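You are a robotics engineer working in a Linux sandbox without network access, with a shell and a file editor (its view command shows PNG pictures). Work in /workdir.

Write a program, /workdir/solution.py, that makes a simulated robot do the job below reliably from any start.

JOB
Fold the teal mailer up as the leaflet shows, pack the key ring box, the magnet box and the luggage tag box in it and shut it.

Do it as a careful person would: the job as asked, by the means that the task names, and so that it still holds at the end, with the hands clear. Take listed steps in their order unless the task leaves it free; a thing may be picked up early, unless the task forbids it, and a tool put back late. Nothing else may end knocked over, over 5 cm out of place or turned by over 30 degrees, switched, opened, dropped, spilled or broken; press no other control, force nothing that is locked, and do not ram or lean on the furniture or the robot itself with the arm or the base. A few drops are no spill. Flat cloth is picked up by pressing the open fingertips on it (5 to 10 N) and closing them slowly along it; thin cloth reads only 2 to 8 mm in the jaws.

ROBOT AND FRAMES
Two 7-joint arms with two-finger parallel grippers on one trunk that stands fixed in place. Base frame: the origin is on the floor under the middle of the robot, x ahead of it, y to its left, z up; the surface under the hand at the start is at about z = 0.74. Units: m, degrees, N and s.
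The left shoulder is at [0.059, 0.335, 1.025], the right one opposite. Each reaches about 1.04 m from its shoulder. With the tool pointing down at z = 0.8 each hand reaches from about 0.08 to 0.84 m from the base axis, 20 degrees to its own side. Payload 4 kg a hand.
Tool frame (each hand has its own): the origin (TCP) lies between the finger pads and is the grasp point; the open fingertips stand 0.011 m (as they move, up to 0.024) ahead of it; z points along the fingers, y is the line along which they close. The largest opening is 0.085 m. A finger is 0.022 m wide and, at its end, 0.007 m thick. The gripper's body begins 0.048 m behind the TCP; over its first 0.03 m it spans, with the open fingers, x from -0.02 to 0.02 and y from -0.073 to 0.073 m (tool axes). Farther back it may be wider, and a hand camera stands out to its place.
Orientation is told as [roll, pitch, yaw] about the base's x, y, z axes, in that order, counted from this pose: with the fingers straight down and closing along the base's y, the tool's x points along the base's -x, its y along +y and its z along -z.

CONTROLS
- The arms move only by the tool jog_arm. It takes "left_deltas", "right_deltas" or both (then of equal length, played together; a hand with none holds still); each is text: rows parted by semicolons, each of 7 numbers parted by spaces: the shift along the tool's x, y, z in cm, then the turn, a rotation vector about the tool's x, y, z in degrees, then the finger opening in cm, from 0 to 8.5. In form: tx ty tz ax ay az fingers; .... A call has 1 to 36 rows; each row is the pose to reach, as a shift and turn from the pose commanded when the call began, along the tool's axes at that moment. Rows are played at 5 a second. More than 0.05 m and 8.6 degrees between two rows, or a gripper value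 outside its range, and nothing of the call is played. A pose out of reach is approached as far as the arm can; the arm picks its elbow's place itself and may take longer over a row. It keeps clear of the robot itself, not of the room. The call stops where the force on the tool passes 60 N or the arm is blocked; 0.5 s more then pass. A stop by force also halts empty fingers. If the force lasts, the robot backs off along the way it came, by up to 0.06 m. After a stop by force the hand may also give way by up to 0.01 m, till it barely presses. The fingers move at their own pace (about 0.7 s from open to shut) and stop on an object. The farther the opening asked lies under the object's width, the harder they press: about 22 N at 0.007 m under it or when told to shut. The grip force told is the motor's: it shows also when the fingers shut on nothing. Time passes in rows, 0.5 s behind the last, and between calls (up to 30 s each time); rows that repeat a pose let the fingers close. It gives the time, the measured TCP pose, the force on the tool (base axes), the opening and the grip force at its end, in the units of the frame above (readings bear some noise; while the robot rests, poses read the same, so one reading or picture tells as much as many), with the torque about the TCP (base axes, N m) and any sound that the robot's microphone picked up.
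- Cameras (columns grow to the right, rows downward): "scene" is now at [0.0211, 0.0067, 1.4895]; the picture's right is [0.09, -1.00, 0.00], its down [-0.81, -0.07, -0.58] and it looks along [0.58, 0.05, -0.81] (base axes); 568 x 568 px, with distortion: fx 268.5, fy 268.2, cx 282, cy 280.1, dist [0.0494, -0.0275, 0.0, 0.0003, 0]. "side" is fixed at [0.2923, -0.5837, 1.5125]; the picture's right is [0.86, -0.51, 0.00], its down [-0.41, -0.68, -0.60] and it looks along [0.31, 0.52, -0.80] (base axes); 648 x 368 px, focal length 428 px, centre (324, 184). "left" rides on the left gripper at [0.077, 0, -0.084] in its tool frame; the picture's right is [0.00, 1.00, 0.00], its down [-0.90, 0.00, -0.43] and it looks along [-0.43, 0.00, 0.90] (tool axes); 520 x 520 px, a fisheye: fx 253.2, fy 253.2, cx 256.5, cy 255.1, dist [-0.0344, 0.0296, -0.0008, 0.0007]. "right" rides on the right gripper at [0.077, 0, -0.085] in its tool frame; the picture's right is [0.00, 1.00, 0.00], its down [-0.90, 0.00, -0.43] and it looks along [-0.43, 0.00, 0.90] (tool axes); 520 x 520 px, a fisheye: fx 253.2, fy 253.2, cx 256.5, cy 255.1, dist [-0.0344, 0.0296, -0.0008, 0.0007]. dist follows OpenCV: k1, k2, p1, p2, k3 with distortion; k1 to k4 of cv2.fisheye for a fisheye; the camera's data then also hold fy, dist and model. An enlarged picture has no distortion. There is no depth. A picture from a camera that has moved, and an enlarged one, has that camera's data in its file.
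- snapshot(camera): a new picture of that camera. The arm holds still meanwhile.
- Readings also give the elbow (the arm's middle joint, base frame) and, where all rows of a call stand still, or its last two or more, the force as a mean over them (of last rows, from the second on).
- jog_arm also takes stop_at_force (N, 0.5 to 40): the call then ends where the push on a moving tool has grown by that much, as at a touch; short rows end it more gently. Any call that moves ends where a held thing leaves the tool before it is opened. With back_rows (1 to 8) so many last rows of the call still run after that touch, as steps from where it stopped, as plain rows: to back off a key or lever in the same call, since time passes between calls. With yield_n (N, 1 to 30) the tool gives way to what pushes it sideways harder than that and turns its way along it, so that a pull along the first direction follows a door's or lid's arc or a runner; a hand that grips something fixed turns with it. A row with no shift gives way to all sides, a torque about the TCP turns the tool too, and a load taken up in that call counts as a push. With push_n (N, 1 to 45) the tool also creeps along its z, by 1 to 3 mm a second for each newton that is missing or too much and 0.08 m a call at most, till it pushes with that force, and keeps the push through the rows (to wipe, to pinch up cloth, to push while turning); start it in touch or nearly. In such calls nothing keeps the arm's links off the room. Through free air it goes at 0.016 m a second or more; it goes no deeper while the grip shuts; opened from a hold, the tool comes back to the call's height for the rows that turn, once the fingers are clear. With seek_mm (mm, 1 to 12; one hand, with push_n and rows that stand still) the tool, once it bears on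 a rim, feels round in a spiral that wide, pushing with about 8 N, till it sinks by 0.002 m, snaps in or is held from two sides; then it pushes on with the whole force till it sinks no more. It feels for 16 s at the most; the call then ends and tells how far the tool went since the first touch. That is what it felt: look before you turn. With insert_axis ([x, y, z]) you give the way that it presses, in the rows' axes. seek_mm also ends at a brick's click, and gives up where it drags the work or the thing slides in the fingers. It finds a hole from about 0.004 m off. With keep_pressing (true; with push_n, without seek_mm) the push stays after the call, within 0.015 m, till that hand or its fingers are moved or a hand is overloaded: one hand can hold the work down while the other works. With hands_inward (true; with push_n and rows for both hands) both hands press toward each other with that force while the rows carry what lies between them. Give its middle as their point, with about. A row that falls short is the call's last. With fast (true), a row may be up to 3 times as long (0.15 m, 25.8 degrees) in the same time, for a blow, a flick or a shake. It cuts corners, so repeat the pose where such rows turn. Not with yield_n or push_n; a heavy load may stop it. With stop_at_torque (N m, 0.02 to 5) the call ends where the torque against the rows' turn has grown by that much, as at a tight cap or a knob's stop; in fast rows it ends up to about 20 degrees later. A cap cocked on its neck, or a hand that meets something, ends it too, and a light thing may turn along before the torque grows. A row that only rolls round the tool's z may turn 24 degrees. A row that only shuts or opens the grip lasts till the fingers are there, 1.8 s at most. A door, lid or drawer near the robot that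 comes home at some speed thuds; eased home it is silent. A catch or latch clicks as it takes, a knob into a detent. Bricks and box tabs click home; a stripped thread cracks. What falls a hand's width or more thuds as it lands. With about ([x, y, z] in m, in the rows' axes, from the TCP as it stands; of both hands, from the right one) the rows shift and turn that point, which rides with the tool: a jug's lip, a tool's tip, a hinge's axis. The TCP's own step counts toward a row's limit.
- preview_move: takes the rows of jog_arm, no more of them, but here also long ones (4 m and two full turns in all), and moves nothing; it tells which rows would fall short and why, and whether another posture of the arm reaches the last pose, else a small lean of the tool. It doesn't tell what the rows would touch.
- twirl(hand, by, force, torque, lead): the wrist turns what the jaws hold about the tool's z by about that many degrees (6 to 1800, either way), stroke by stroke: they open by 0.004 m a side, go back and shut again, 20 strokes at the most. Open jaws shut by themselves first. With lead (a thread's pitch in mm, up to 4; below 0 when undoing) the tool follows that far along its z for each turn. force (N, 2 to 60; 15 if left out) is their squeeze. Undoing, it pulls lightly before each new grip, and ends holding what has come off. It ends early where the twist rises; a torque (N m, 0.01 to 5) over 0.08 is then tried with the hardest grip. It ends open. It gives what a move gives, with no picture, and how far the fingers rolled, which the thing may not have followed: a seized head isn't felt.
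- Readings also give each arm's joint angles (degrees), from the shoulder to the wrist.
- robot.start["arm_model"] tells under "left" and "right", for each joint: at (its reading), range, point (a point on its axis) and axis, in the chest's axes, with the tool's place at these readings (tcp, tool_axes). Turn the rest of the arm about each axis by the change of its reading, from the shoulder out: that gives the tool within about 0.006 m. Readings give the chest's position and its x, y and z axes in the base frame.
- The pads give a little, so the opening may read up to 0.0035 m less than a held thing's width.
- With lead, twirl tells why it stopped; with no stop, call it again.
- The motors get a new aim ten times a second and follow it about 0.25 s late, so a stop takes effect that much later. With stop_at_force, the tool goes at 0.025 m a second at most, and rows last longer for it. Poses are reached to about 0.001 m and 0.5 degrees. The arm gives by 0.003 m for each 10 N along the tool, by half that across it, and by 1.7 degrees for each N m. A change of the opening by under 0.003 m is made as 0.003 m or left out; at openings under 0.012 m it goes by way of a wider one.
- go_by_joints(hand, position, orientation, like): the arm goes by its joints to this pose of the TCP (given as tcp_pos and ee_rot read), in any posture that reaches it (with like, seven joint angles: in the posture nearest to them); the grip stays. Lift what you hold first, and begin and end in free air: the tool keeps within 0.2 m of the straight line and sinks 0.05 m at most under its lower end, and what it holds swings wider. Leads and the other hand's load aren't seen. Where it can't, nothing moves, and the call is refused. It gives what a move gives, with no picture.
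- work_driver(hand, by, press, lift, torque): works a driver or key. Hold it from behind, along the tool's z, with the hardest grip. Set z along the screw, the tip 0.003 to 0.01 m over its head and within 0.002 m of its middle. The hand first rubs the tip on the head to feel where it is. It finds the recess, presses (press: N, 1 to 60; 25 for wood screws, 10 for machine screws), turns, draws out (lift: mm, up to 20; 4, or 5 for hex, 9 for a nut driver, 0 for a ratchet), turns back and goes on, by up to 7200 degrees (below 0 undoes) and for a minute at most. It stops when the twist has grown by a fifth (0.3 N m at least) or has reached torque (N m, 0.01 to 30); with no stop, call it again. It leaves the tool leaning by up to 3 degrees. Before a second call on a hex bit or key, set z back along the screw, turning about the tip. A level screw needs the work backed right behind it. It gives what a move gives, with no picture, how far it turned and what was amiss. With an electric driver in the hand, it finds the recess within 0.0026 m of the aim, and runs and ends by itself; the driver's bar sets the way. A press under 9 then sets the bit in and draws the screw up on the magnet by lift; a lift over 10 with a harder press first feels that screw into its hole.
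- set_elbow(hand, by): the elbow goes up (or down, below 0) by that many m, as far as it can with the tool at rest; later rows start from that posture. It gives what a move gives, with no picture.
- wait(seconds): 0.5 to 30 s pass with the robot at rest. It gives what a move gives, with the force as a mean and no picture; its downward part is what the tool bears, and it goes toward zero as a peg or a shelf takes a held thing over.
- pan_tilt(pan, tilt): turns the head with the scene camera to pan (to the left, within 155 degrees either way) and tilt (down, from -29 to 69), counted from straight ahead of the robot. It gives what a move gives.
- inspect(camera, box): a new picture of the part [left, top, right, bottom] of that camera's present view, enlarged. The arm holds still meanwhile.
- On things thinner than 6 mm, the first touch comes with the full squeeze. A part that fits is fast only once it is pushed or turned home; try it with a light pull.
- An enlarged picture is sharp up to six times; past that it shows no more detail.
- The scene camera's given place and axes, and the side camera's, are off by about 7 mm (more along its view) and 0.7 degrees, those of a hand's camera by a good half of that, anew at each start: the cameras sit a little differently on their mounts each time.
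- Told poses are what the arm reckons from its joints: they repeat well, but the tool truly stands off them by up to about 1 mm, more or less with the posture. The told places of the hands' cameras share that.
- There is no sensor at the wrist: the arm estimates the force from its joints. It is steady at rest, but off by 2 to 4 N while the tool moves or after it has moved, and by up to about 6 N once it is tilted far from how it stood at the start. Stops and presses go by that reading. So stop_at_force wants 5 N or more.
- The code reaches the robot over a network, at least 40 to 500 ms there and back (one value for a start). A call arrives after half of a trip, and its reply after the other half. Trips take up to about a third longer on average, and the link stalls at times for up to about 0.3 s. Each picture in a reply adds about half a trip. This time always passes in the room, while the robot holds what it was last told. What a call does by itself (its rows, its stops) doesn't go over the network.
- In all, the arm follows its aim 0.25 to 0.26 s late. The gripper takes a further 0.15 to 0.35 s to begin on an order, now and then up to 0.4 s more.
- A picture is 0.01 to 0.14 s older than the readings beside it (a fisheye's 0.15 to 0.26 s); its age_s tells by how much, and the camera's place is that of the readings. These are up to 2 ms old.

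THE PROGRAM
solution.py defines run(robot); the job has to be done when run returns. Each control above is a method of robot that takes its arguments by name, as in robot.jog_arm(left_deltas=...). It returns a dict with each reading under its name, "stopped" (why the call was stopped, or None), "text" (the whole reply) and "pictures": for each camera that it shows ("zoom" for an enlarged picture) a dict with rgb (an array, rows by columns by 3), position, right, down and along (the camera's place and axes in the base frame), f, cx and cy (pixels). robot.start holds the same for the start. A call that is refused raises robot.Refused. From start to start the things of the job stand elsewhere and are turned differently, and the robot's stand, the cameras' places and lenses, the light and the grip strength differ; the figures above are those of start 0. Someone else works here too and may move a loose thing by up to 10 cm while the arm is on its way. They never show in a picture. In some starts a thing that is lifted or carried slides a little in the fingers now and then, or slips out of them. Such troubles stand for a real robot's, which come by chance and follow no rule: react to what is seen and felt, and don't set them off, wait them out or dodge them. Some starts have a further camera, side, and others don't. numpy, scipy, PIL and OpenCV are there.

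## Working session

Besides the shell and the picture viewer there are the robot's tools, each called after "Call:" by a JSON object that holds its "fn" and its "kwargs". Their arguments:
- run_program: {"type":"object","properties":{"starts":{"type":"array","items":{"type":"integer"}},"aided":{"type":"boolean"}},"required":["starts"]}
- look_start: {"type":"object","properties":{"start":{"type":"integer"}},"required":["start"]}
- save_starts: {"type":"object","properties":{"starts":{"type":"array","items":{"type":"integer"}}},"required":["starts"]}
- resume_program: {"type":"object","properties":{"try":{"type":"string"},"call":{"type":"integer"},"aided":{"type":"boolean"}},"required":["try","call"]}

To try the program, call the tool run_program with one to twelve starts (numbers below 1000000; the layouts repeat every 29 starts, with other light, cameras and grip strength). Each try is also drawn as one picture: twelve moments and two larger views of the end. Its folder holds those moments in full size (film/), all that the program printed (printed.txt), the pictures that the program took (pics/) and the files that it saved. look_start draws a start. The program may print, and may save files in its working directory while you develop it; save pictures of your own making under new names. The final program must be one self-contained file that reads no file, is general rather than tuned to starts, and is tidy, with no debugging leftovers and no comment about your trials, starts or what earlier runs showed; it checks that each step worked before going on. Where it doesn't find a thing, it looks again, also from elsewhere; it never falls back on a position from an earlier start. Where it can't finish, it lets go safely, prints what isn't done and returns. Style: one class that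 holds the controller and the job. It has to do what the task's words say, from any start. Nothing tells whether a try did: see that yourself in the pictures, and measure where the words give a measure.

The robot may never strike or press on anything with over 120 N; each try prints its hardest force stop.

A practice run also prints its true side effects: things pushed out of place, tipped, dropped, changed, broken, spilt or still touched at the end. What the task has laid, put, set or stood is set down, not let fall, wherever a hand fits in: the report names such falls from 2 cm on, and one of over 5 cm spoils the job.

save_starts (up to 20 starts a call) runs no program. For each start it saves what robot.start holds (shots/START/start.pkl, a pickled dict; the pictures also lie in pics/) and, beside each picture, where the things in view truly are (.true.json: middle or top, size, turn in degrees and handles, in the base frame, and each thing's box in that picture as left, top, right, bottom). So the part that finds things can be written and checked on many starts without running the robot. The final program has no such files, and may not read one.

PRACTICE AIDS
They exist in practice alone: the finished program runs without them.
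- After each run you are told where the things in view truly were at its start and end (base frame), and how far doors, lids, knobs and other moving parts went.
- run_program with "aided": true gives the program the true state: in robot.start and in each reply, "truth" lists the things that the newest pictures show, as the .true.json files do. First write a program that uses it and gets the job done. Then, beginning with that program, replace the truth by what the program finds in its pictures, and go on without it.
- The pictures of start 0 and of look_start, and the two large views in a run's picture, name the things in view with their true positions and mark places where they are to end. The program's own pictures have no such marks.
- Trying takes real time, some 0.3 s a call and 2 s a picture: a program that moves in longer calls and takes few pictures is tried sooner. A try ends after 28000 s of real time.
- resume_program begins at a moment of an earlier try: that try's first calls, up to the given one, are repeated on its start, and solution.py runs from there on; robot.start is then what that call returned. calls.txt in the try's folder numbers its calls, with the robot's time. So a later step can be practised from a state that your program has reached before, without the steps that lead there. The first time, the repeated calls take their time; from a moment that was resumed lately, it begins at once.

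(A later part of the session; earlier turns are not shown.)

```bash
cd /workdir && wc -l src/*.py && cat src/1_head.py src/4_move.py
```

```text
  109 src/1_head.py
  261 src/2_see.py
  101 src/3_boxes.py
  155 src/4_move.py
  221 src/5_prepare.py
  236 src/6_fold.py
  222 src/7_finish.py
 1305 total
"""Folds the teal mailer as its leaflet shows, packs the three gift boxes and shuts it.

Lengths are in mm and angles in degrees. The mailer's frame has its origin on the table under the
middle of the mailer's floor, X to the right, Y toward the lid and Z up. A pose is a tuple of the
TCP's place, the tool's axes (both in the base frame) and the opening of the jaws.
"""
import re

import cv2
import numpy as np
from scipy.optimize import least_squares
from scipy.spatial.transform import Rotation

TABLE = 740.0
HANDS = ('left', 'right')
OTHER = {'left': 'right', 'right': 'left'}
SIDE = {'left': -1, 'right': 1}
FINGERS_DOWN = np.diag([-1.0, 1.0, -1.0])
UP = np.array([0.0, 0.0, 1.0])
SQUARE = -90.0  # the mailer's yaw when its front faces the robot
STATION_Y = -50.0  # where across the table the mailer is folded
PACKING_LEANS = (10, 16)
BOX_HEIGHT = 16.0
BOXES = {'key ring box': (50.0, 80.0), 'magnet box': (55.0, 80.0), 'luggage tag box': (52.0, 84.0)}

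# Each box's top: the card's colour, the bands of its picture (upper edge, colour) and the white spot in it.
LABELS = {
    'key ring box': ((110, 107, 106), [(35, (100, 76, 74)), (23, (40, 34, 38)), (5, (40, 40, 48))], (0, 2, 11)),
    'magnet box': ((114, 78, 44), [(35, (130, 98, 66)), (14, (88, 54, 72)), (2, (48, 38, 56))], (4.5, 21.5, 5.5)),
    'luggage tag box': ((38, 65, 44), [(36.5, (62, 90, 110)), (15, (55, 80, 48)), (0, (24, 46, 28))], (5, 21.5, 5.5)),
}

# The flat blank: each panel's parent, a point on its crease, the crease's axis and its outline.
MIDDLE_PANELS = {
    'floor': (None, (0, 0), (1, 0), [(-98.2, -51.5), (98.2, -51.5), (98.2, 51.5), (-98.2, 51.5)]),
    'front wall': ('floor', (0, -51.5), (-1, 0), [(-95, -51.5), (-95, -114.7), (-11, -114.7), (-8, -107), (0, -103.7),
                                                  (8, -107), (11, -114.7), (95, -114.7), (95, -51.5)]),
    'back wall': ('floor', (0, 51.5), (1, 0), [(-95, 51.5), (95, 51.5), (95, 114.5), (-95, 114.5)]),
    'lid': ('back wall', (0, 114.5), (1, 0), [(-87, 114.5), (87, 114.5), (87, 214.3), (-87, 214.3)]),
    'flap': ('lid', (0, 214.3), (1, 0), [(-82, 214.3), (82, 214.3), (82, 251), (76, 264.5), (63, 270.3), (-63, 270.3),
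                                         (-76, 264.5), (-82, 251)]),
}
RIGHT_PANELS = {
    'front ear': ('front wall', (95, 0), (0, -1), [(95, -112.5), (118, -110.5), (141.5, -97), (141.5, -57.5),
                                                   (138, -54), (95, -54)]),
    'back ear': ('back wall', (95, 0), (0, -1), [(95, 54), (138, 54), (141.5, 57.5), (141.5, 97), (118, 110.5),
                                                 (95, 112.5)]),
    'wing': ('lid', (87, 0), (0, -1), [(87, 117.5), (100, 120.5), (114, 129), (127, 141.5), (140, 158), (140, 188),
                                       (87, 207.5)]),
    'outer wall': ('floor', (98.2, 0), (0, -1), [(98.2, -52.5), (161.3, -52.5), (161.3, 52.5), (98.2, 52.5)]),
    'wall top': ('outer wall', (161.3, 0), (0, -1), [(161.3, -48.5), (168.1, -48.5), (168.1, 48.5), (161.3, 48.5)]),
    'inner wall': ('wall top', (168.1, 0), (0, -1), [(168.1, -48.3), (228, -45.3), (228, -11), (231, -9), (231, 9),
                                                     (228, 11), (228, 45.3), (168.1, 48.3)]),
}

# How the right hand stands while it pushes a panel round: the panel's angle, the camera's bearing, the lean to X and Y.
EAR_POSTURES = {
    'back': [(0, 190, 50, 0), (45, 200, 48, -10), (90, 235, 38, -16), (130, 260, 28, -20), (170, 270, 22, -22)],
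    'front': [(0, 170, 35, 0), (90, 190, 22, 0), (130, 230, 22, 3), (170, 262, 20, 3)],
}
WING_POSTURES = [(0, 270, 22, 0), (60, 270, 20, -8), (110, 270, 14, -12), (170, 270, 8, -16)]


def sin(angle):
    return np.sin(np.radians(angle))


def cos(angle):
    return np.cos(np.radians(angle))


def wrap(angle, period=360):
    return (angle + period / 2) % period - period / 2


def unit(vectors):
    return vectors / (np.linalg.norm(vectors, axis=-1, keepdims=True) + 1e-12)


def turn(x=0.0, y=0.0, z=0.0):
    """The matrix of a rotation vector."""
    return cv2.Rodrigues(np.radians([x, y, z]))[0]


def rotation_vector(matrix):
    return np.degrees(Rotation.from_matrix(matrix).as_rotvec())


class MailerJob:
    """The controller, the eyes and the steps of the job."""

    class Trouble(Exception):
        """A step did not work."""

    def __init__(self, robot):
        self.robot = robot
        self.reading = robot.start
        self.aim = {hand: self.measured(hand) for hand in HANDS}
        self.mounts = {camera: np.zeros(6) for camera in ('scene',) + HANDS}
        self.whites = {}
        self.overview = None
        self.prints = []
        self.place = np.array([450.0, 0.0, SQUARE])
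        self.boxes = {}
        self.packed = {}
        self.carrying = None
        self.clicked = False
        self.pressing = dict.fromkeys(HANDS, False)
        self.build_model()

    # ------------------------------------------------------------------ moving the arms

    def measured(self, hand):
        axes = Rotation.from_euler('xyz', self.reading[hand + '_ee_rot'], degrees=True).as_matrix() @ FINGERS_DOWN
        return 1000 * np.array(self.reading[hand + '_tcp_pos']), axes, min(1000 * self.reading[hand + '_opening'], 85)

    def resync(self, hand):
        """Counts the next rows from where the hand is; the jaws keep their order."""
        self.aim[hand] = (*self.measured(hand)[:2], self.aim[hand][2])

    def call(self, control, **arguments):
        try:
            self.reading = getattr(self.robot, control)(**arguments)
        except self.robot.Refused as refusal:
            raise self.Trouble(f'{control} was refused: {refusal}')
        self.clicked |= 'click' in str(self.reading.get('heard'))
        return self.reading

    def deltas(self, hand, rows):
        """Poses as the text that jog_arm takes."""
        place, axes, _ = self.aim[hand]
        return ';'.join(' '.join(f'{value:.3f}' for value in (
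            *((to - place) @ axes / 10), *rotation_vector(axes.T @ turned), np.clip(opening / 10, 0, 8.5)))
            for to, turned, opening in rows)

    def play(self, hand, rows, **options):
        """Plays poses as rows of jog_arm and tells whether a touch that was asked for ended them."""
        while rows:
            batch, rows = rows[:36], rows[36:]
            stopped = self.call('jog_arm', **{hand + '_deltas': self.deltas(hand, batch)}, **options)['stopped']
            self.aim[hand] = batch[-1]
            if stopped or 'push_n' in options:
                self.resync(hand)
                self.pressing[hand] = not stopped
            if stopped and 'held thing' in stopped and not self.carrying:
                rest = batch[int(re.search(r'row (\d+)', stopped).group(1)) - 1:]
                rows = self.between(self.aim[hand], rest[0]) + rest[1:] + rows
            elif stopped and 'stop_at_force' in options and 'held thing' not in stopped:
                return True
            elif stopped:
                raise self.Trouble(stopped)
            else:
                place, axes, _ = self.measured(hand)
                give = 5 + 0.8 * np.linalg.norm(self.reading[hand + '_wrist_force']) + 20 * self.pressing[hand]
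                if (np.linalg.norm(place - self.aim[hand][0]) > give
                        or np.linalg.norm(rotation_vector(axes.T @ self.aim[hand][1])) > 6):
                    self.resync(hand)
                    raise self.Trouble(f'the {hand} hand fell short')
        return False

    @staticmethod
    def between(start, end, step=40):
        """Rows on the straight way from one pose to another."""
        swing = rotation_vector(start[1].T @ end[1])
        count = int(max(np.linalg.norm(end[0] - start[0]) / step, np.linalg.norm(swing) / 8) + 0.999) or 1
        return [(start[0] + (end[0] - start[0]) * k / count, start[1] @ turn(*swing * k / count), end[2])
                for k in range(1, count + 1)]

    def move(self, hand, *poses, step=40, **options):
        rows = []
        for start, end in zip((self.aim[hand],) + poses, poses):
            rows += self.between(start, end, step)
        return self.play(hand, rows, **options)

    def touch(self, hand, pose, force=8):
        """Creeps toward the pose until the hand meets something."""
        if not self.move(hand, pose, step=2, stop_at_force=force):
            raise self.Trouble(f'the {hand} hand met nothing where it should')

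    def press(self, hand, force, poses=None, way=-UP, step=40):
        """Pushes along a way, on the spot or through poses, and keeps the push afterwards."""
        self.move(hand, *(poses or [self.aim[hand]] * 5), step=step, push_n=force, keep_pressing=True,
                  insert_axis=[float(v) for v in way @ self.aim[hand][1]])

    def jaws(self, hand, opening, rows=5):
        self.move(hand, *[(*self.aim[hand][:2], opening)] * rows)

    def rise(self, hand, height):
        place, axes, opening = self.aim[hand]
        self.move(hand, (place + height * UP, axes, opening))
        self.resync(hand)
        self.pressing[hand] = False

    def home_pose(self, hand):
        return np.array([350.0, -340.0 * SIDE[hand], 1080.0]), self.upright(90 * SIDE[hand]), self.aim[hand][2]

    def go_home(self, hand):
        """Takes the hand up and aside, out of the head camera's view, with the elbow tucked in."""
        place, axes, opening = self.home_pose(hand)
        if np.linalg.norm(self.aim[hand][0] - place) < 5:
            return
        climb = TABLE + 260 - self.aim[hand][0][2]
        if climb > 0 or self.pressing[hand]:
            self.rise(hand, max(climb, 20))
        angles = Rotation.from_matrix(axes @ FINGERS_DOWN).as_euler('xyz', degrees=True)
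        self.call('go_by_joints', hand=hand, position=[float(v) for v in place / 1000],
                  orientation=[float(v) for v in angles], like=[-25, 2, -25, 100, 0, 80, 90])
        self.resync(hand)

    def let_go(self):
        """Backs both hands out of whatever they are doing."""
        for hand in sorted(HANDS, key=self.pressing.get):
            if np.linalg.norm(self.aim[hand][0] - self.home_pose(hand)[0]) < 5:
                continue
            place, axes, opening = self.measured(hand)
            if self.reading[hand + '_finger_force'] > 5 and opening > 2 and not self.carrying:
                self.jaws(hand, opening + 12)
            if place[2] < TABLE + 260:
                self.move(hand, (place - 70 * axes[:, 2], axes, self.aim[hand][2]))
            self.go_home(hand)

    # ------------------------------------------------------------------ poses

    @staticmethod
    def upright(camera):
        """The tool's axes with the fingers down and the hand's camera toward this bearing."""
        return turn(z=camera - 180) @ FINGERS_DOWN

    @staticmethod
    def tips(opening, offset=(0, 0, 0)):
        """A point of the tool, given by its offset from the middle between the fingertips."""
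        return np.add(offset, [0, 0, np.sqrt(57.5 ** 2 - (opening / 2 - 5.7) ** 2) - 33])

    def tips_at(self, xyz, axes, opening=0, offset=(0, 0, 0)):
        """The pose that has the fingertips at a point; point and axes are in the mailer's frame."""
        axes = self.axes @ axes
        return self.point(*xyz) - axes @ self.tips(opening, offset), axes, opening

    def tips_now(self, hand, offset=(0, 0, 0)):
        place, axes, opening = self.measured(hand)
        return self.local(place + axes @ self.tips(opening, offset))

    def pose(self, hand, xyz, camera, lean=(0, 0), opening=0, offset=(0, 0, 0)):
        """A pose as the right hand takes it, leaning toward X and Y; it is mirrored for the left hand."""
        sign = SIDE[hand]
        axes = turn(-lean[1], sign * lean[0]) @ self.upright(90 + sign * (camera - 90))
        return self.tips_at(np.multiply(xyz, (sign, 1, 1)), axes, opening, np.multiply(offset, (1, sign, 1)))

    @staticmethod
    def blend(keys, count):
        """Evenly spaced values along a list of key values."""
        keys = np.array(keys, float)
        return np.transpose([np.interp(np.linspace(0, len(keys) - 1, count), range(len(keys)), k) for k in keys.T])

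    def against(self, hand, spot, normal, table, angle, lowest=None):
        """The pose in which the shut fingers just touch a panel's face; the table gives camera and lean by angle."""
        camera, *lean = (np.interp(angle, np.array(table)[:, 0], column) for column in np.array(table).T[1:])
        corners = np.array([(x, y, 0) for x in (-11, 11) for y in (-6.3, 6.3)]
                           + [(x, y, -8) for x in (-8, 8) for y in (-13, 13)])
        corners = corners @ (turn(-lean[1], lean[0]) @ self.upright(camera)).T
        spot = spot + (1.5 - np.min(corners @ normal)) * normal
        if lowest is not None:
            spot[2] = lowest - corners[:, 2].min()
        return self.pose(hand, spot, camera, lean)
```

```bash
cd /workdir && cat src/2_see.py src/3_boxes.py
```

```text
    # ------------------------------------------------------------------ pictures

    def prepare(self, picture, camera):
        """A picture with its camera's data and the channels that the eyes work on.

        'rgb' is balanced so that the table is white. 'evidence' is 1 on faces of the card, -1 off them
        and 0 where an arm or the leaflet's teal print leaves it open.
        """
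        rgb = cv2.GaussianBlur(np.float32(picture['rgb']), (0, 0), 0.7)
        view = dict(picture, camera=camera, rgb=rgb, position=1000 * np.array(picture['position']),
                    axes=np.array([picture['right'], picture['down'], picture['along']]))
        if camera not in self.whites:
            patch = self.from_above(view, 'rgb', np.arange(370, 620, 10), np.arange(-450, 450, 10)).reshape(-1, 3)
            self.whites[camera] = np.median(patch[patch[:, 0] >= np.nanmedian(patch[:, 0])], axis=0)
        rgb /= self.whites[camera]
        teal = (rgb[..., 1] + rgb[..., 2]) / 2 - rgb[..., 0]
        is_teal = rgb[..., 1:].min(2) > 1.35 * rgb[..., 0] + 0.01
        arms, prints = np.zeros((2, *teal.shape), np.uint8)
        if camera == 'scene':
            balls = self.arm_balls()
            depths = np.maximum((balls[:, :3] - view['position']) @ view['axes'][2], 50)
            for pixel, radius in zip(self.project(view, balls[:, :3]), 1.1 * view['f'] * balls[:, 3] / depths):
                cv2.circle(arms, [int(v) for v in pixel], int(radius), 1, -1)
            for outline in self.prints:
                cv2.fillPoly(prints, [np.int32(self.project(view, outline))], 1)
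        unbroken = teal / np.maximum(cv2.morphologyEx(teal, cv2.MORPH_CLOSE, np.ones((7, 7), np.uint8)), 0.01)
        evidence = np.where(is_teal, np.clip((unbroken - 0.65) / 0.2, -1, 1), -1)
        evidence[np.where(evidence > 0, prints, arms) > 0] = 0
        return dict(view, teal=teal, is_teal=np.float32(is_teal), evidence=np.float32(evidence), arms=np.float32(arms))

    def arm_balls(self):
        """Balls (middle and radius) that cover both forearms and hands."""
        balls = []
        for hand in HANDS:
            place, axes, opening = self.measured(hand)
            tool = [(0, 0, z, 46) for z in range(-90, -320, -20)] + [(80, 0, -103, 28), (-42, 0, -104, 28)]
            for sign in (-1, 1):
                tool += [(55, 25 * sign, -157, 32), (0, 42 * sign, -70, 32), (0, sign * (opening / 2 + 14), -35, 27),
                         (0, sign * (opening / 2 + 5), -8, 18), (0, sign * (opening / 2 + 3), 12, 15)]
            balls += [(*(place + axes @ ball[:3]), ball[3]) for ball in tool]
            elbow = 1000 * np.array(self.reading[hand + '_elbow'])
            balls += [(*middle, 55) for middle in np.linspace(place - 310 * axes[:, 2], elbow, 14)]
        return np.array(balls)

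    def eye(self, view):
        return view['position'] + self.mounts[view['camera']][:3] @ view['axes']

    def project(self, view, points):
        local = (points - self.eye(view)) @ view['axes'].T @ turn(*self.mounts[view['camera']][3:])
        across, depth, k = local[..., :2], local[..., 2:], view.get('dist')
        radius = np.linalg.norm(across, axis=-1, keepdims=True) + 1e-9
        if k is not None and view['model'] == 'fisheye':
            angle = np.arctan2(radius, depth)
            reach = angle * np.polyval([*k[::-1], 1], angle ** 2)
        else:
            reach = np.minimum(radius / np.maximum(depth, 1), 2.0)
            if k is not None:
                reach = reach * np.polyval([k[4], k[1], k[0], 1], reach ** 2)
        return across / radius * reach * [view['f'], view.get('fy', view['f'])] + [view['cx'], view['cy']]

    @staticmethod
    def sample(image, pixels):
        """The image's values at an array of pixels; NaN outside the picture."""
        grid = pixels.reshape(-1, pixels.shape[-2], 2).astype(np.float32)
        values = cv2.remap(image, grid, None, cv2.INTER_LINEAR, borderValue=(np.nan,) * 3)
        return values.reshape(pixels.shape[:-1] + image.shape[2:])

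    def from_above(self, view, channel, xs, ys, height=0):
        """A channel laid out on a level plane; the rows follow xs and the columns ys."""
        grid = np.stack(np.broadcast_arrays(xs[:, None], ys[None], TABLE + height), -1)
        return self.sample(view[channel], self.project(view, grid))

    def snapshot(self, camera):
        return self.prepare(self.robot.snapshot(camera=camera)['pictures'][camera], camera)

    def close_up(self, points, margin=25):
        """An enlarged picture of the head camera that holds these points."""
        pixels = self.project(self.overview, points)
        rows, columns = self.overview['teal'].shape
        half = min(np.ptp(pixels, axis=0).max() / 2 + margin, rows / 2 - 1)
        middle = np.clip((pixels.min(0) + pixels.max(0)) / 2, half, [columns - 1 - half, rows - 1 - half])
        box = [int(v) for v in (*(middle - half), *(middle + half))]
        return self.prepare(self.robot.inspect(camera='scene', box=box)['pictures']['zoom'], 'scene')

    # ------------------------------------------------------------------ the mailer's model

    def build_model(self):
        """The panels, a map of the flat blank and points along every panel's rim."""
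        self.panels = dict(MIDDLE_PANELS)
        for side, sign in SIDE.items():
            for name, (parent, pivot, axis, outline) in RIGHT_PANELS.items():
                self.panels[f'{side} {name}'] = (
                    f'{side} {parent}' if parent in RIGHT_PANELS else parent, (sign * pivot[0], 0), (0, sign * axis[1]),
                    [(sign * x, y) for x, y in outline][::sign])
        self.folds = dict.fromkeys(self.panels, 0.0)
        self.chart = np.zeros((600, 600), np.uint8)
        rim = []
        for index, (_, _, _, outline) in enumerate(self.panels.values()):
            corners = np.array(outline, float)
            cv2.fillPoly(self.chart, [np.int32(16 * (corners + 300))], index + 1, shift=4)
            for a, b in zip(corners, np.roll(corners, -1, 0)):
                count, along = int(np.linalg.norm(b - a) / 5), unit(b - a)
                rim += [(index, *(a + (b - a) * (k + 0.5) / count), along[1], -along[0]) for k in range(count)]
        rim = np.array(rim)
        self.rim_panel = rim[:, 0].astype(int)
        self.rim_points = np.c_[rim[:, 1:3], np.full(len(rim), 1.5)]
        self.rim_outward = np.c_[rim[:, 3:], np.zeros(len(rim))]
        self.rim_is_cut = self.charted(self.rim_points + 1.5 * self.rim_outward) == 0

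    def charted(self, points):
        cells = np.clip(np.round(points[..., :2]) + 300, 0, 599).astype(int)
        return self.chart[cells[..., 1], cells[..., 0]]

    @property
    def axes(self):
        return turn(z=self.place[2])

    def point(self, x, y, z):
        """A point of the mailer's frame in the base frame."""
        return np.array([*self.place[:2], TABLE]) + self.axes @ [x, y, z]

    def local(self, points):
        return (points - self.point(0, 0, 0)) @ self.axes

    def frames(self):
        """Each panel's rotation and shift from the flat blank to the base frame."""
        frames = {None: (self.axes, self.point(0, 0, 0))}
        for name, (parent, pivot, axis, _) in self.panels.items():
            fold, pivot = turn(*np.multiply(axis, self.folds[name])), np.array([*pivot, 1.5])
            rotation, shift = frames[parent]
            frames[name] = rotation @ fold, shift + rotation @ (pivot - fold @ pivot)
        return [np.array([frames[name][part] for name in self.panels]) for part in (0, 1)]

    def rim(self, eye):
        """The rim points on the faces turned to the eye, with their outward and facing directions."""
        rotations, shifts = (part[self.rim_panel] for part in self.frames())
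        points = np.einsum('nij,nj->ni', rotations, self.rim_points) + shifts
        facing = rotations[:, :, 2] * np.sign(np.sum(rotations[:, :, 2] * (eye - points), 1, keepdims=True))
        return points + 1.5 * facing, np.einsum('nij,nj->ni', rotations, self.rim_outward), facing

    def card_ahead(self, eye, points):
        """How far before each point (behind it, if negative) the line of sight first meets card."""
        rays, first = unit(points - eye), np.full(len(points), 1e6)
        for index, (rotation, shift) in enumerate(zip(*self.frames())):
            start, way = (eye - shift) @ rotation, rays @ rotation
            length = (1.5 - start[2]) / (way[:, 2] + 1e-9)
            hit = (self.charted(start + length[:, None] * way) == index + 1) & (length > 0)
            first[hit] = np.minimum(first, length)[hit]
        return np.linalg.norm(points - eye, axis=1) - first

    def contour(self, view):
        """Where teal should end in this view: rim indices, pixels and outward directions."""
        eye = self.eye(view)
        points, outward, facing = self.rim(eye)
        sight = unit(eye - points)
        slant = np.sum(sight * facing, 1, keepdims=True)
        along = np.cross(outward, facing)
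        away = np.cross(sight, along)
        away = unit(away * np.sign(np.sum(away * outward, 1, keepdims=True)))
        shown = (self.card_ahead(eye, points - 3 * outward) < 0) & (self.card_ahead(eye, points + 2 * away) < 4)
        clear = self.card_ahead(eye, points + 4 * away) < -1e4
        cut_shows = self.rim_is_cut & (np.sum(sight * outward, 1) > 0.35)
        chosen = np.flatnonzero(shown & (clear | cut_shows) & (slant[:, 0] > 0.08))
        pixels = self.project(view, points[chosen])
        tangents = unit(self.project(view, (points + along)[chosen]) - pixels)
        normals = tangents[:, ::-1] * [1, -1]
        normals *= np.sign(np.sum(normals * (self.project(view, (points + away)[chosen]) - pixels), 1, keepdims=True))
        return chosen, pixels, normals

    def find_edges(self, image, pixels, normals, reach):
        """The offset along each normal at which the image falls most steeply, and that fall."""
        offsets = np.arange(-reach - 1, reach + 1.1, 0.5)
        line = pixels[:, None] + offsets[:, None] * normals[:, None]
        beside = normals[:, None, ::-1] * [1, -1]
        profile = sum(self.sample(image, line + k * beside) for k in (-1.5, 0, 1.5)) / 3
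        fall = np.nan_to_num(profile[:, :-4] - profile[:, 4:])
        offsets = offsets[2:-2]
        best = np.argmax(fall * np.exp(-0.5 * (offsets / reach) ** 2), 1)
        rows, inner = np.arange(len(best)), np.clip(best, 1, len(offsets) - 2)
        before, peak, after = (fall[rows, inner + k] for k in (-1, 0, 1))
        shift = np.clip((after - before) / np.maximum(4 * peak - 2 * before - 2 * after, 1e-6), -1, 1)
        return offsets[inner] + shift / 2, peak

    def fit(self, views, creases=(), cameras=(), reaches=(10, 5, 2.5)):
        """Moves the model (and the cameras' mounts) until its contour lies on the pictures' edges."""
        def assign(values):
            self.place = values[:3].copy()
            self.folds.update(zip(creases, values[3:]))
            self.mounts.update(zip(cameras, values[3 + len(creases):].reshape(-1, 6).copy()))

        def misses(values):
            assign(values)
            gaps = [np.sum((self.project(view, self.rim(self.eye(view))[0][chosen]) - pixels) * normals, 1)
                    for view, chosen, pixels, normals in matches]
            gaps = np.concatenate(gaps)
            return np.r_[np.sign(gaps) * np.sqrt(np.log1p((4 * gaps / reach) ** 2)), (values - expected) / leeway]

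        values = np.r_[self.place, [self.folds[c] for c in creases], [v for c in cameras for v in self.mounts[c]]]
        expected = np.r_[values[:3 + len(creases)], np.zeros(6 * len(cameras))]
        leeway = np.r_[10, 10, 5, [10] * len(creases), [4, 4, 4, 0.4, 0.4, 0.4] * len(cameras)]
        for reach in reaches:
            matches = []
            for view in views:
                chosen, pixels, normals = self.contour(view)
                offsets, fall = self.find_edges(view['teal'], pixels, normals, reach)
                pixels = pixels + offsets[:, None] * normals
                good = (fall > 0.03) & (self.sample(view['is_teal'], pixels - 2.5 * normals) > 0.5)
                matches.append((view, chosen[good], pixels[good], normals[good]))
            values = least_squares(misses, values, x_scale=leeway, max_nfev=8).x
            assign(values)

    def outlines(self):
        return [np.c_[outline, np.full(len(outline), 1.5)] @ rotation.T + shift
                for (_, _, _, outline), rotation, shift in zip(self.panels.values(), *self.frames())]

    def drawn(self, view):
        """The pixels that the card's faces should fill; its cut edges are left out."""
        mask, eye = np.zeros(view['teal'].shape, np.uint8), self.eye(view)
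        for corners in self.outlines():
            cv2.fillPoly(mask, [np.int32(16 * self.project(view, corners))], 1, shift=4)
        points, outward, facing = self.rim(eye)
        cut = self.rim_is_cut & (np.sum(unit(eye - points) * outward, 1) > 0.35)
        cut &= self.card_ahead(eye, points - 1.5 * facing) < 3
        along = 3 * np.cross(outward, facing)
        strips = np.stack([points - along, points + along, points + along - 2 * facing, points - along - 2 * facing], 1)
        for strip in np.int32(16 * self.project(view, strips[cut] - 0.5 * facing[cut, None])):
            cv2.fillConvexPoly(mask, strip, 0, shift=4)
        return mask > 0

    def agreement(self, view):
        """The share of the model's contour, where no arm hides it, that lies on an edge of the teal."""
        _, pixels, normals = self.contour(view)
        fall = self.find_edges(view['teal'], pixels, normals, 2)[1]
        on_edge = (fall > 0.03) & (self.sample(view['is_teal'], pixels - 3.5 * normals) > 0.5)
        return on_edge.sum() / max(np.sum(on_edge | (self.sample(view['arms'], pixels) < 0.5)), 40)

    def scan(self, view, crease, angles):
        """Sets a crease to the angle that the view bears out best."""
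        scores = []
        for angle in angles:
            self.folds[crease] = angle
            scores.append(view['evidence'][self.drawn(view)].sum())
        self.folds[crease] = float(angles[np.argmax(scores)])

    def search(self, view, yaws, cell=4):
        """Sets the model to the place on the table where its shape covers the teal best."""
        xs, ys = np.arange(-100.0, 1150, cell), np.arange(-900.0, 900, cell)
        evidence = np.nan_to_num(self.from_above(view, 'evidence', xs, ys))
        eye, best, size = self.eye(view), (-np.inf, self.place), 800 // cell + 1
        for yaw in yaws:
            self.place = np.r_[self.place[:2], yaw]
            shape = np.zeros((size, size), np.float32)
            for corners in self.outlines():
                shadow = eye + (corners - eye) * (TABLE - eye[2]) / (corners[:, 2:] - eye[2])
                cv2.fillPoly(shape, [np.int32(np.round((shadow[:, 1::-1] - self.place[1::-1]) / cell) + size // 2)], 1)
            scores = cv2.filter2D(evidence, -1, shape)
            row, column = np.unravel_index(np.argmax(scores), scores.shape)
            if scores[row, column] > best[0]:
                best = scores[row, column], np.array([xs[row], ys[column], yaw])
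        self.place = best[1]

    # ------------------------------------------------------------------ the table and the boxes

    def survey_table(self):
        """Finds the table's front and left edges and the leaflet, whose print is teal too."""
        view = self.overview
        xs, ys = np.arange(170.0, 1300, 2), np.arange(-600.0, 800, 2)
        rgb = self.from_above(view, 'rgb', xs, ys)
        blue = np.clip(rgb[:120, np.abs(ys) < 400, 2], 0, 0.75)
        self.edge = xs[3 + np.argmax(np.nanmedian(blue[6:] - blue[:-6], axis=1))]
        self.far = self.edge + 450
        grey = rgb[(xs > self.edge + 60) & (xs < self.edge + 300)].mean(2)
        dip = np.nan_to_num(grey[:, :-14] - grey[:, 14:])
        self.left_edge = ys[14 + np.argmax(np.median(dip, axis=0) * (ys[14:] > 450))]
        printed = (self.from_above(view, 'is_teal', xs, ys) > 0.5) & (xs[:, None] > self.far)
        printed &= ~(self.from_above(dict(view, card=np.float32(self.drawn(view))), 'card', xs, ys) > 0)
        count, patches, sizes, _ = cv2.connectedComponentsWithStats(
            cv2.morphologyEx(np.uint8(printed), cv2.MORPH_OPEN, np.ones((7, 7), np.uint8)))
        self.prints = []
        for patch in range(1, count):
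            grown = cv2.dilate(np.uint8(patches == patch), np.ones((7, 7), np.uint8))
            hull = cv2.convexHull(cv2.findNonZero(grown))[:, 0]
            self.prints.append(np.c_[xs[hull[:, 1]], ys[hull[:, 0]], np.full(len(hull), TABLE)])

    @staticmethod
    def label(name, across, along):
        """The colours of a box's top at these places on it."""
        (width, length), (card, bands, (x, y, radius)) = BOXES[name], LABELS[name]
        colours = np.broadcast_to(np.float32(card), (*across.shape, 3))
        inset = np.minimum(0.4 * width - abs(across), along + 0.14 * length)
        layers = [(np.minimum(inset, top - along), colour) for top, colour in bands]
        layers.append((radius - np.hypot(across - x, along - y), (118, 114, 110)))
        for reach, line in ((0.4, 0.245), (0.24, 0.385)):
            layers.append((np.minimum(reach * width - abs(across), 1.8 - abs(along + line * length)),
                           0.65 * np.float32(card)))
        for depth, colour in layers:
            share = np.clip(0.5 + depth / 3, 0, 1)[..., None]
            colours = colours * (1 - share) + share * colour
        return np.float32(colours / 100)

    def search_box(self, view, name, xs, ys, height=BOX_HEIGHT):
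        """The places (x, y, yaw) on a level grid that look most like the box's top, best first."""
        rgb = np.nan_to_num(self.from_above(view, 'rgb', xs, ys, height))
        cell, (width, length) = xs[1] - xs[0], BOXES[name]
        half = int(50 / cell)
        dx, dy = np.mgrid[-half:half + 1, -half:half + 1] * cell
        grey, square = rgb.mean(2), (rgb ** 2).mean(2)
        best, best_yaw = np.zeros((2, len(xs), len(ys)))
        for yaw in range(0, 360, 10):
            across, along = dx * cos(yaw) + dy * sin(yaw), dy * cos(yaw) - dx * sin(yaw)
            inside = np.float32((abs(across) < width / 2 - 1) & (abs(along) < length / 2 - 1))
            pattern = self.label(name, across, along)
            pattern = (pattern - pattern[inside > 0].mean()) * inside[..., None]
            mean, power = (cv2.filter2D(image, -1, inside / inside.sum()) for image in (grey, square))
            spread = np.sqrt(3 * inside.sum() * (np.maximum(power - mean ** 2, 0) + 0.002))
            match = sum(cv2.filter2D(rgb[..., k], -1, pattern[..., k]) for k in range(3))
            match /= spread * np.linalg.norm(pattern)
            best_yaw[match > best] = yaw
            best = np.maximum(best, match)
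        rows, columns = np.nonzero((best == cv2.dilate(best, np.ones((half, half)))) & (best > 0.4))
        return [np.array([xs[rows[k]], ys[columns[k]], best_yaw[rows[k], columns[k]]])
                for k in np.argsort(-best[rows, columns])[:4]]

    def fit_box(self, view, name, middle, axes, leeway):
        """Refines the middle and the axes of a box's top; the third result tells how well it matches."""
        width, length = BOXES[name]
        across, along = np.meshgrid(np.arange(2.5 - width / 2, width / 2 - 2, 1.5),
                                    np.arange(2.5 - length / 2, length / 2 - 2, 1.5))
        spots, pattern = np.dstack([across, along, 0 * across]), self.label(name, across, along)
        pattern = (pattern - pattern.mean()) / pattern.std()
        pixel = np.linalg.norm(middle - view['position']) / view['f']

        def moved(change):
            return middle + axes @ change[:3], axes @ turn(*change[3:])

        def seen(change):
            place, turned = moved(change)
            colours = np.nan_to_num(self.sample(image, self.project(view, place + spots @ turned.T)))
            return (colours - colours.mean()) / (colours.std() + 1e-6)

        def misses(steps):
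            return np.r_[(seen(steps * leeway) - pattern).ravel(), steps]

        def slopes(steps):
            return np.transpose([(misses(steps + d) - misses(steps - d)) / 0.2 for d in 0.1 * np.eye(6)])

        steps, leeway = np.zeros(6), np.array(leeway, float)
        for blur in (3.0, 1.0):
            image = cv2.GaussianBlur(view['rgb'], (0, 0), blur / pixel)
            steps = least_squares(misses, steps, slopes, loss='soft_l1', f_scale=0.5, max_nfev=15).x
        return *moved(steps * leeway), float(np.mean(seen(steps * leeway) * pattern))

    def spot_box(self, view, name, xs, ys, height=BOX_HEIGHT):
        """The box's place (x, y, yaw) within a level grid, or None where the view does not show it."""
        for x, y, yaw in self.search_box(view, name, xs, ys, height):
            middle, axes, match = self.fit_box(view, name, np.array([x, y, TABLE + height]), turn(z=yaw),
                                               (4, 4, 0, 0, 0, 5))
            self.last_match = match
            if match > 0.75:
                return np.array([*middle[:2], np.degrees(np.arctan2(axes[1, 0], axes[0, 0]))])
        return None
```

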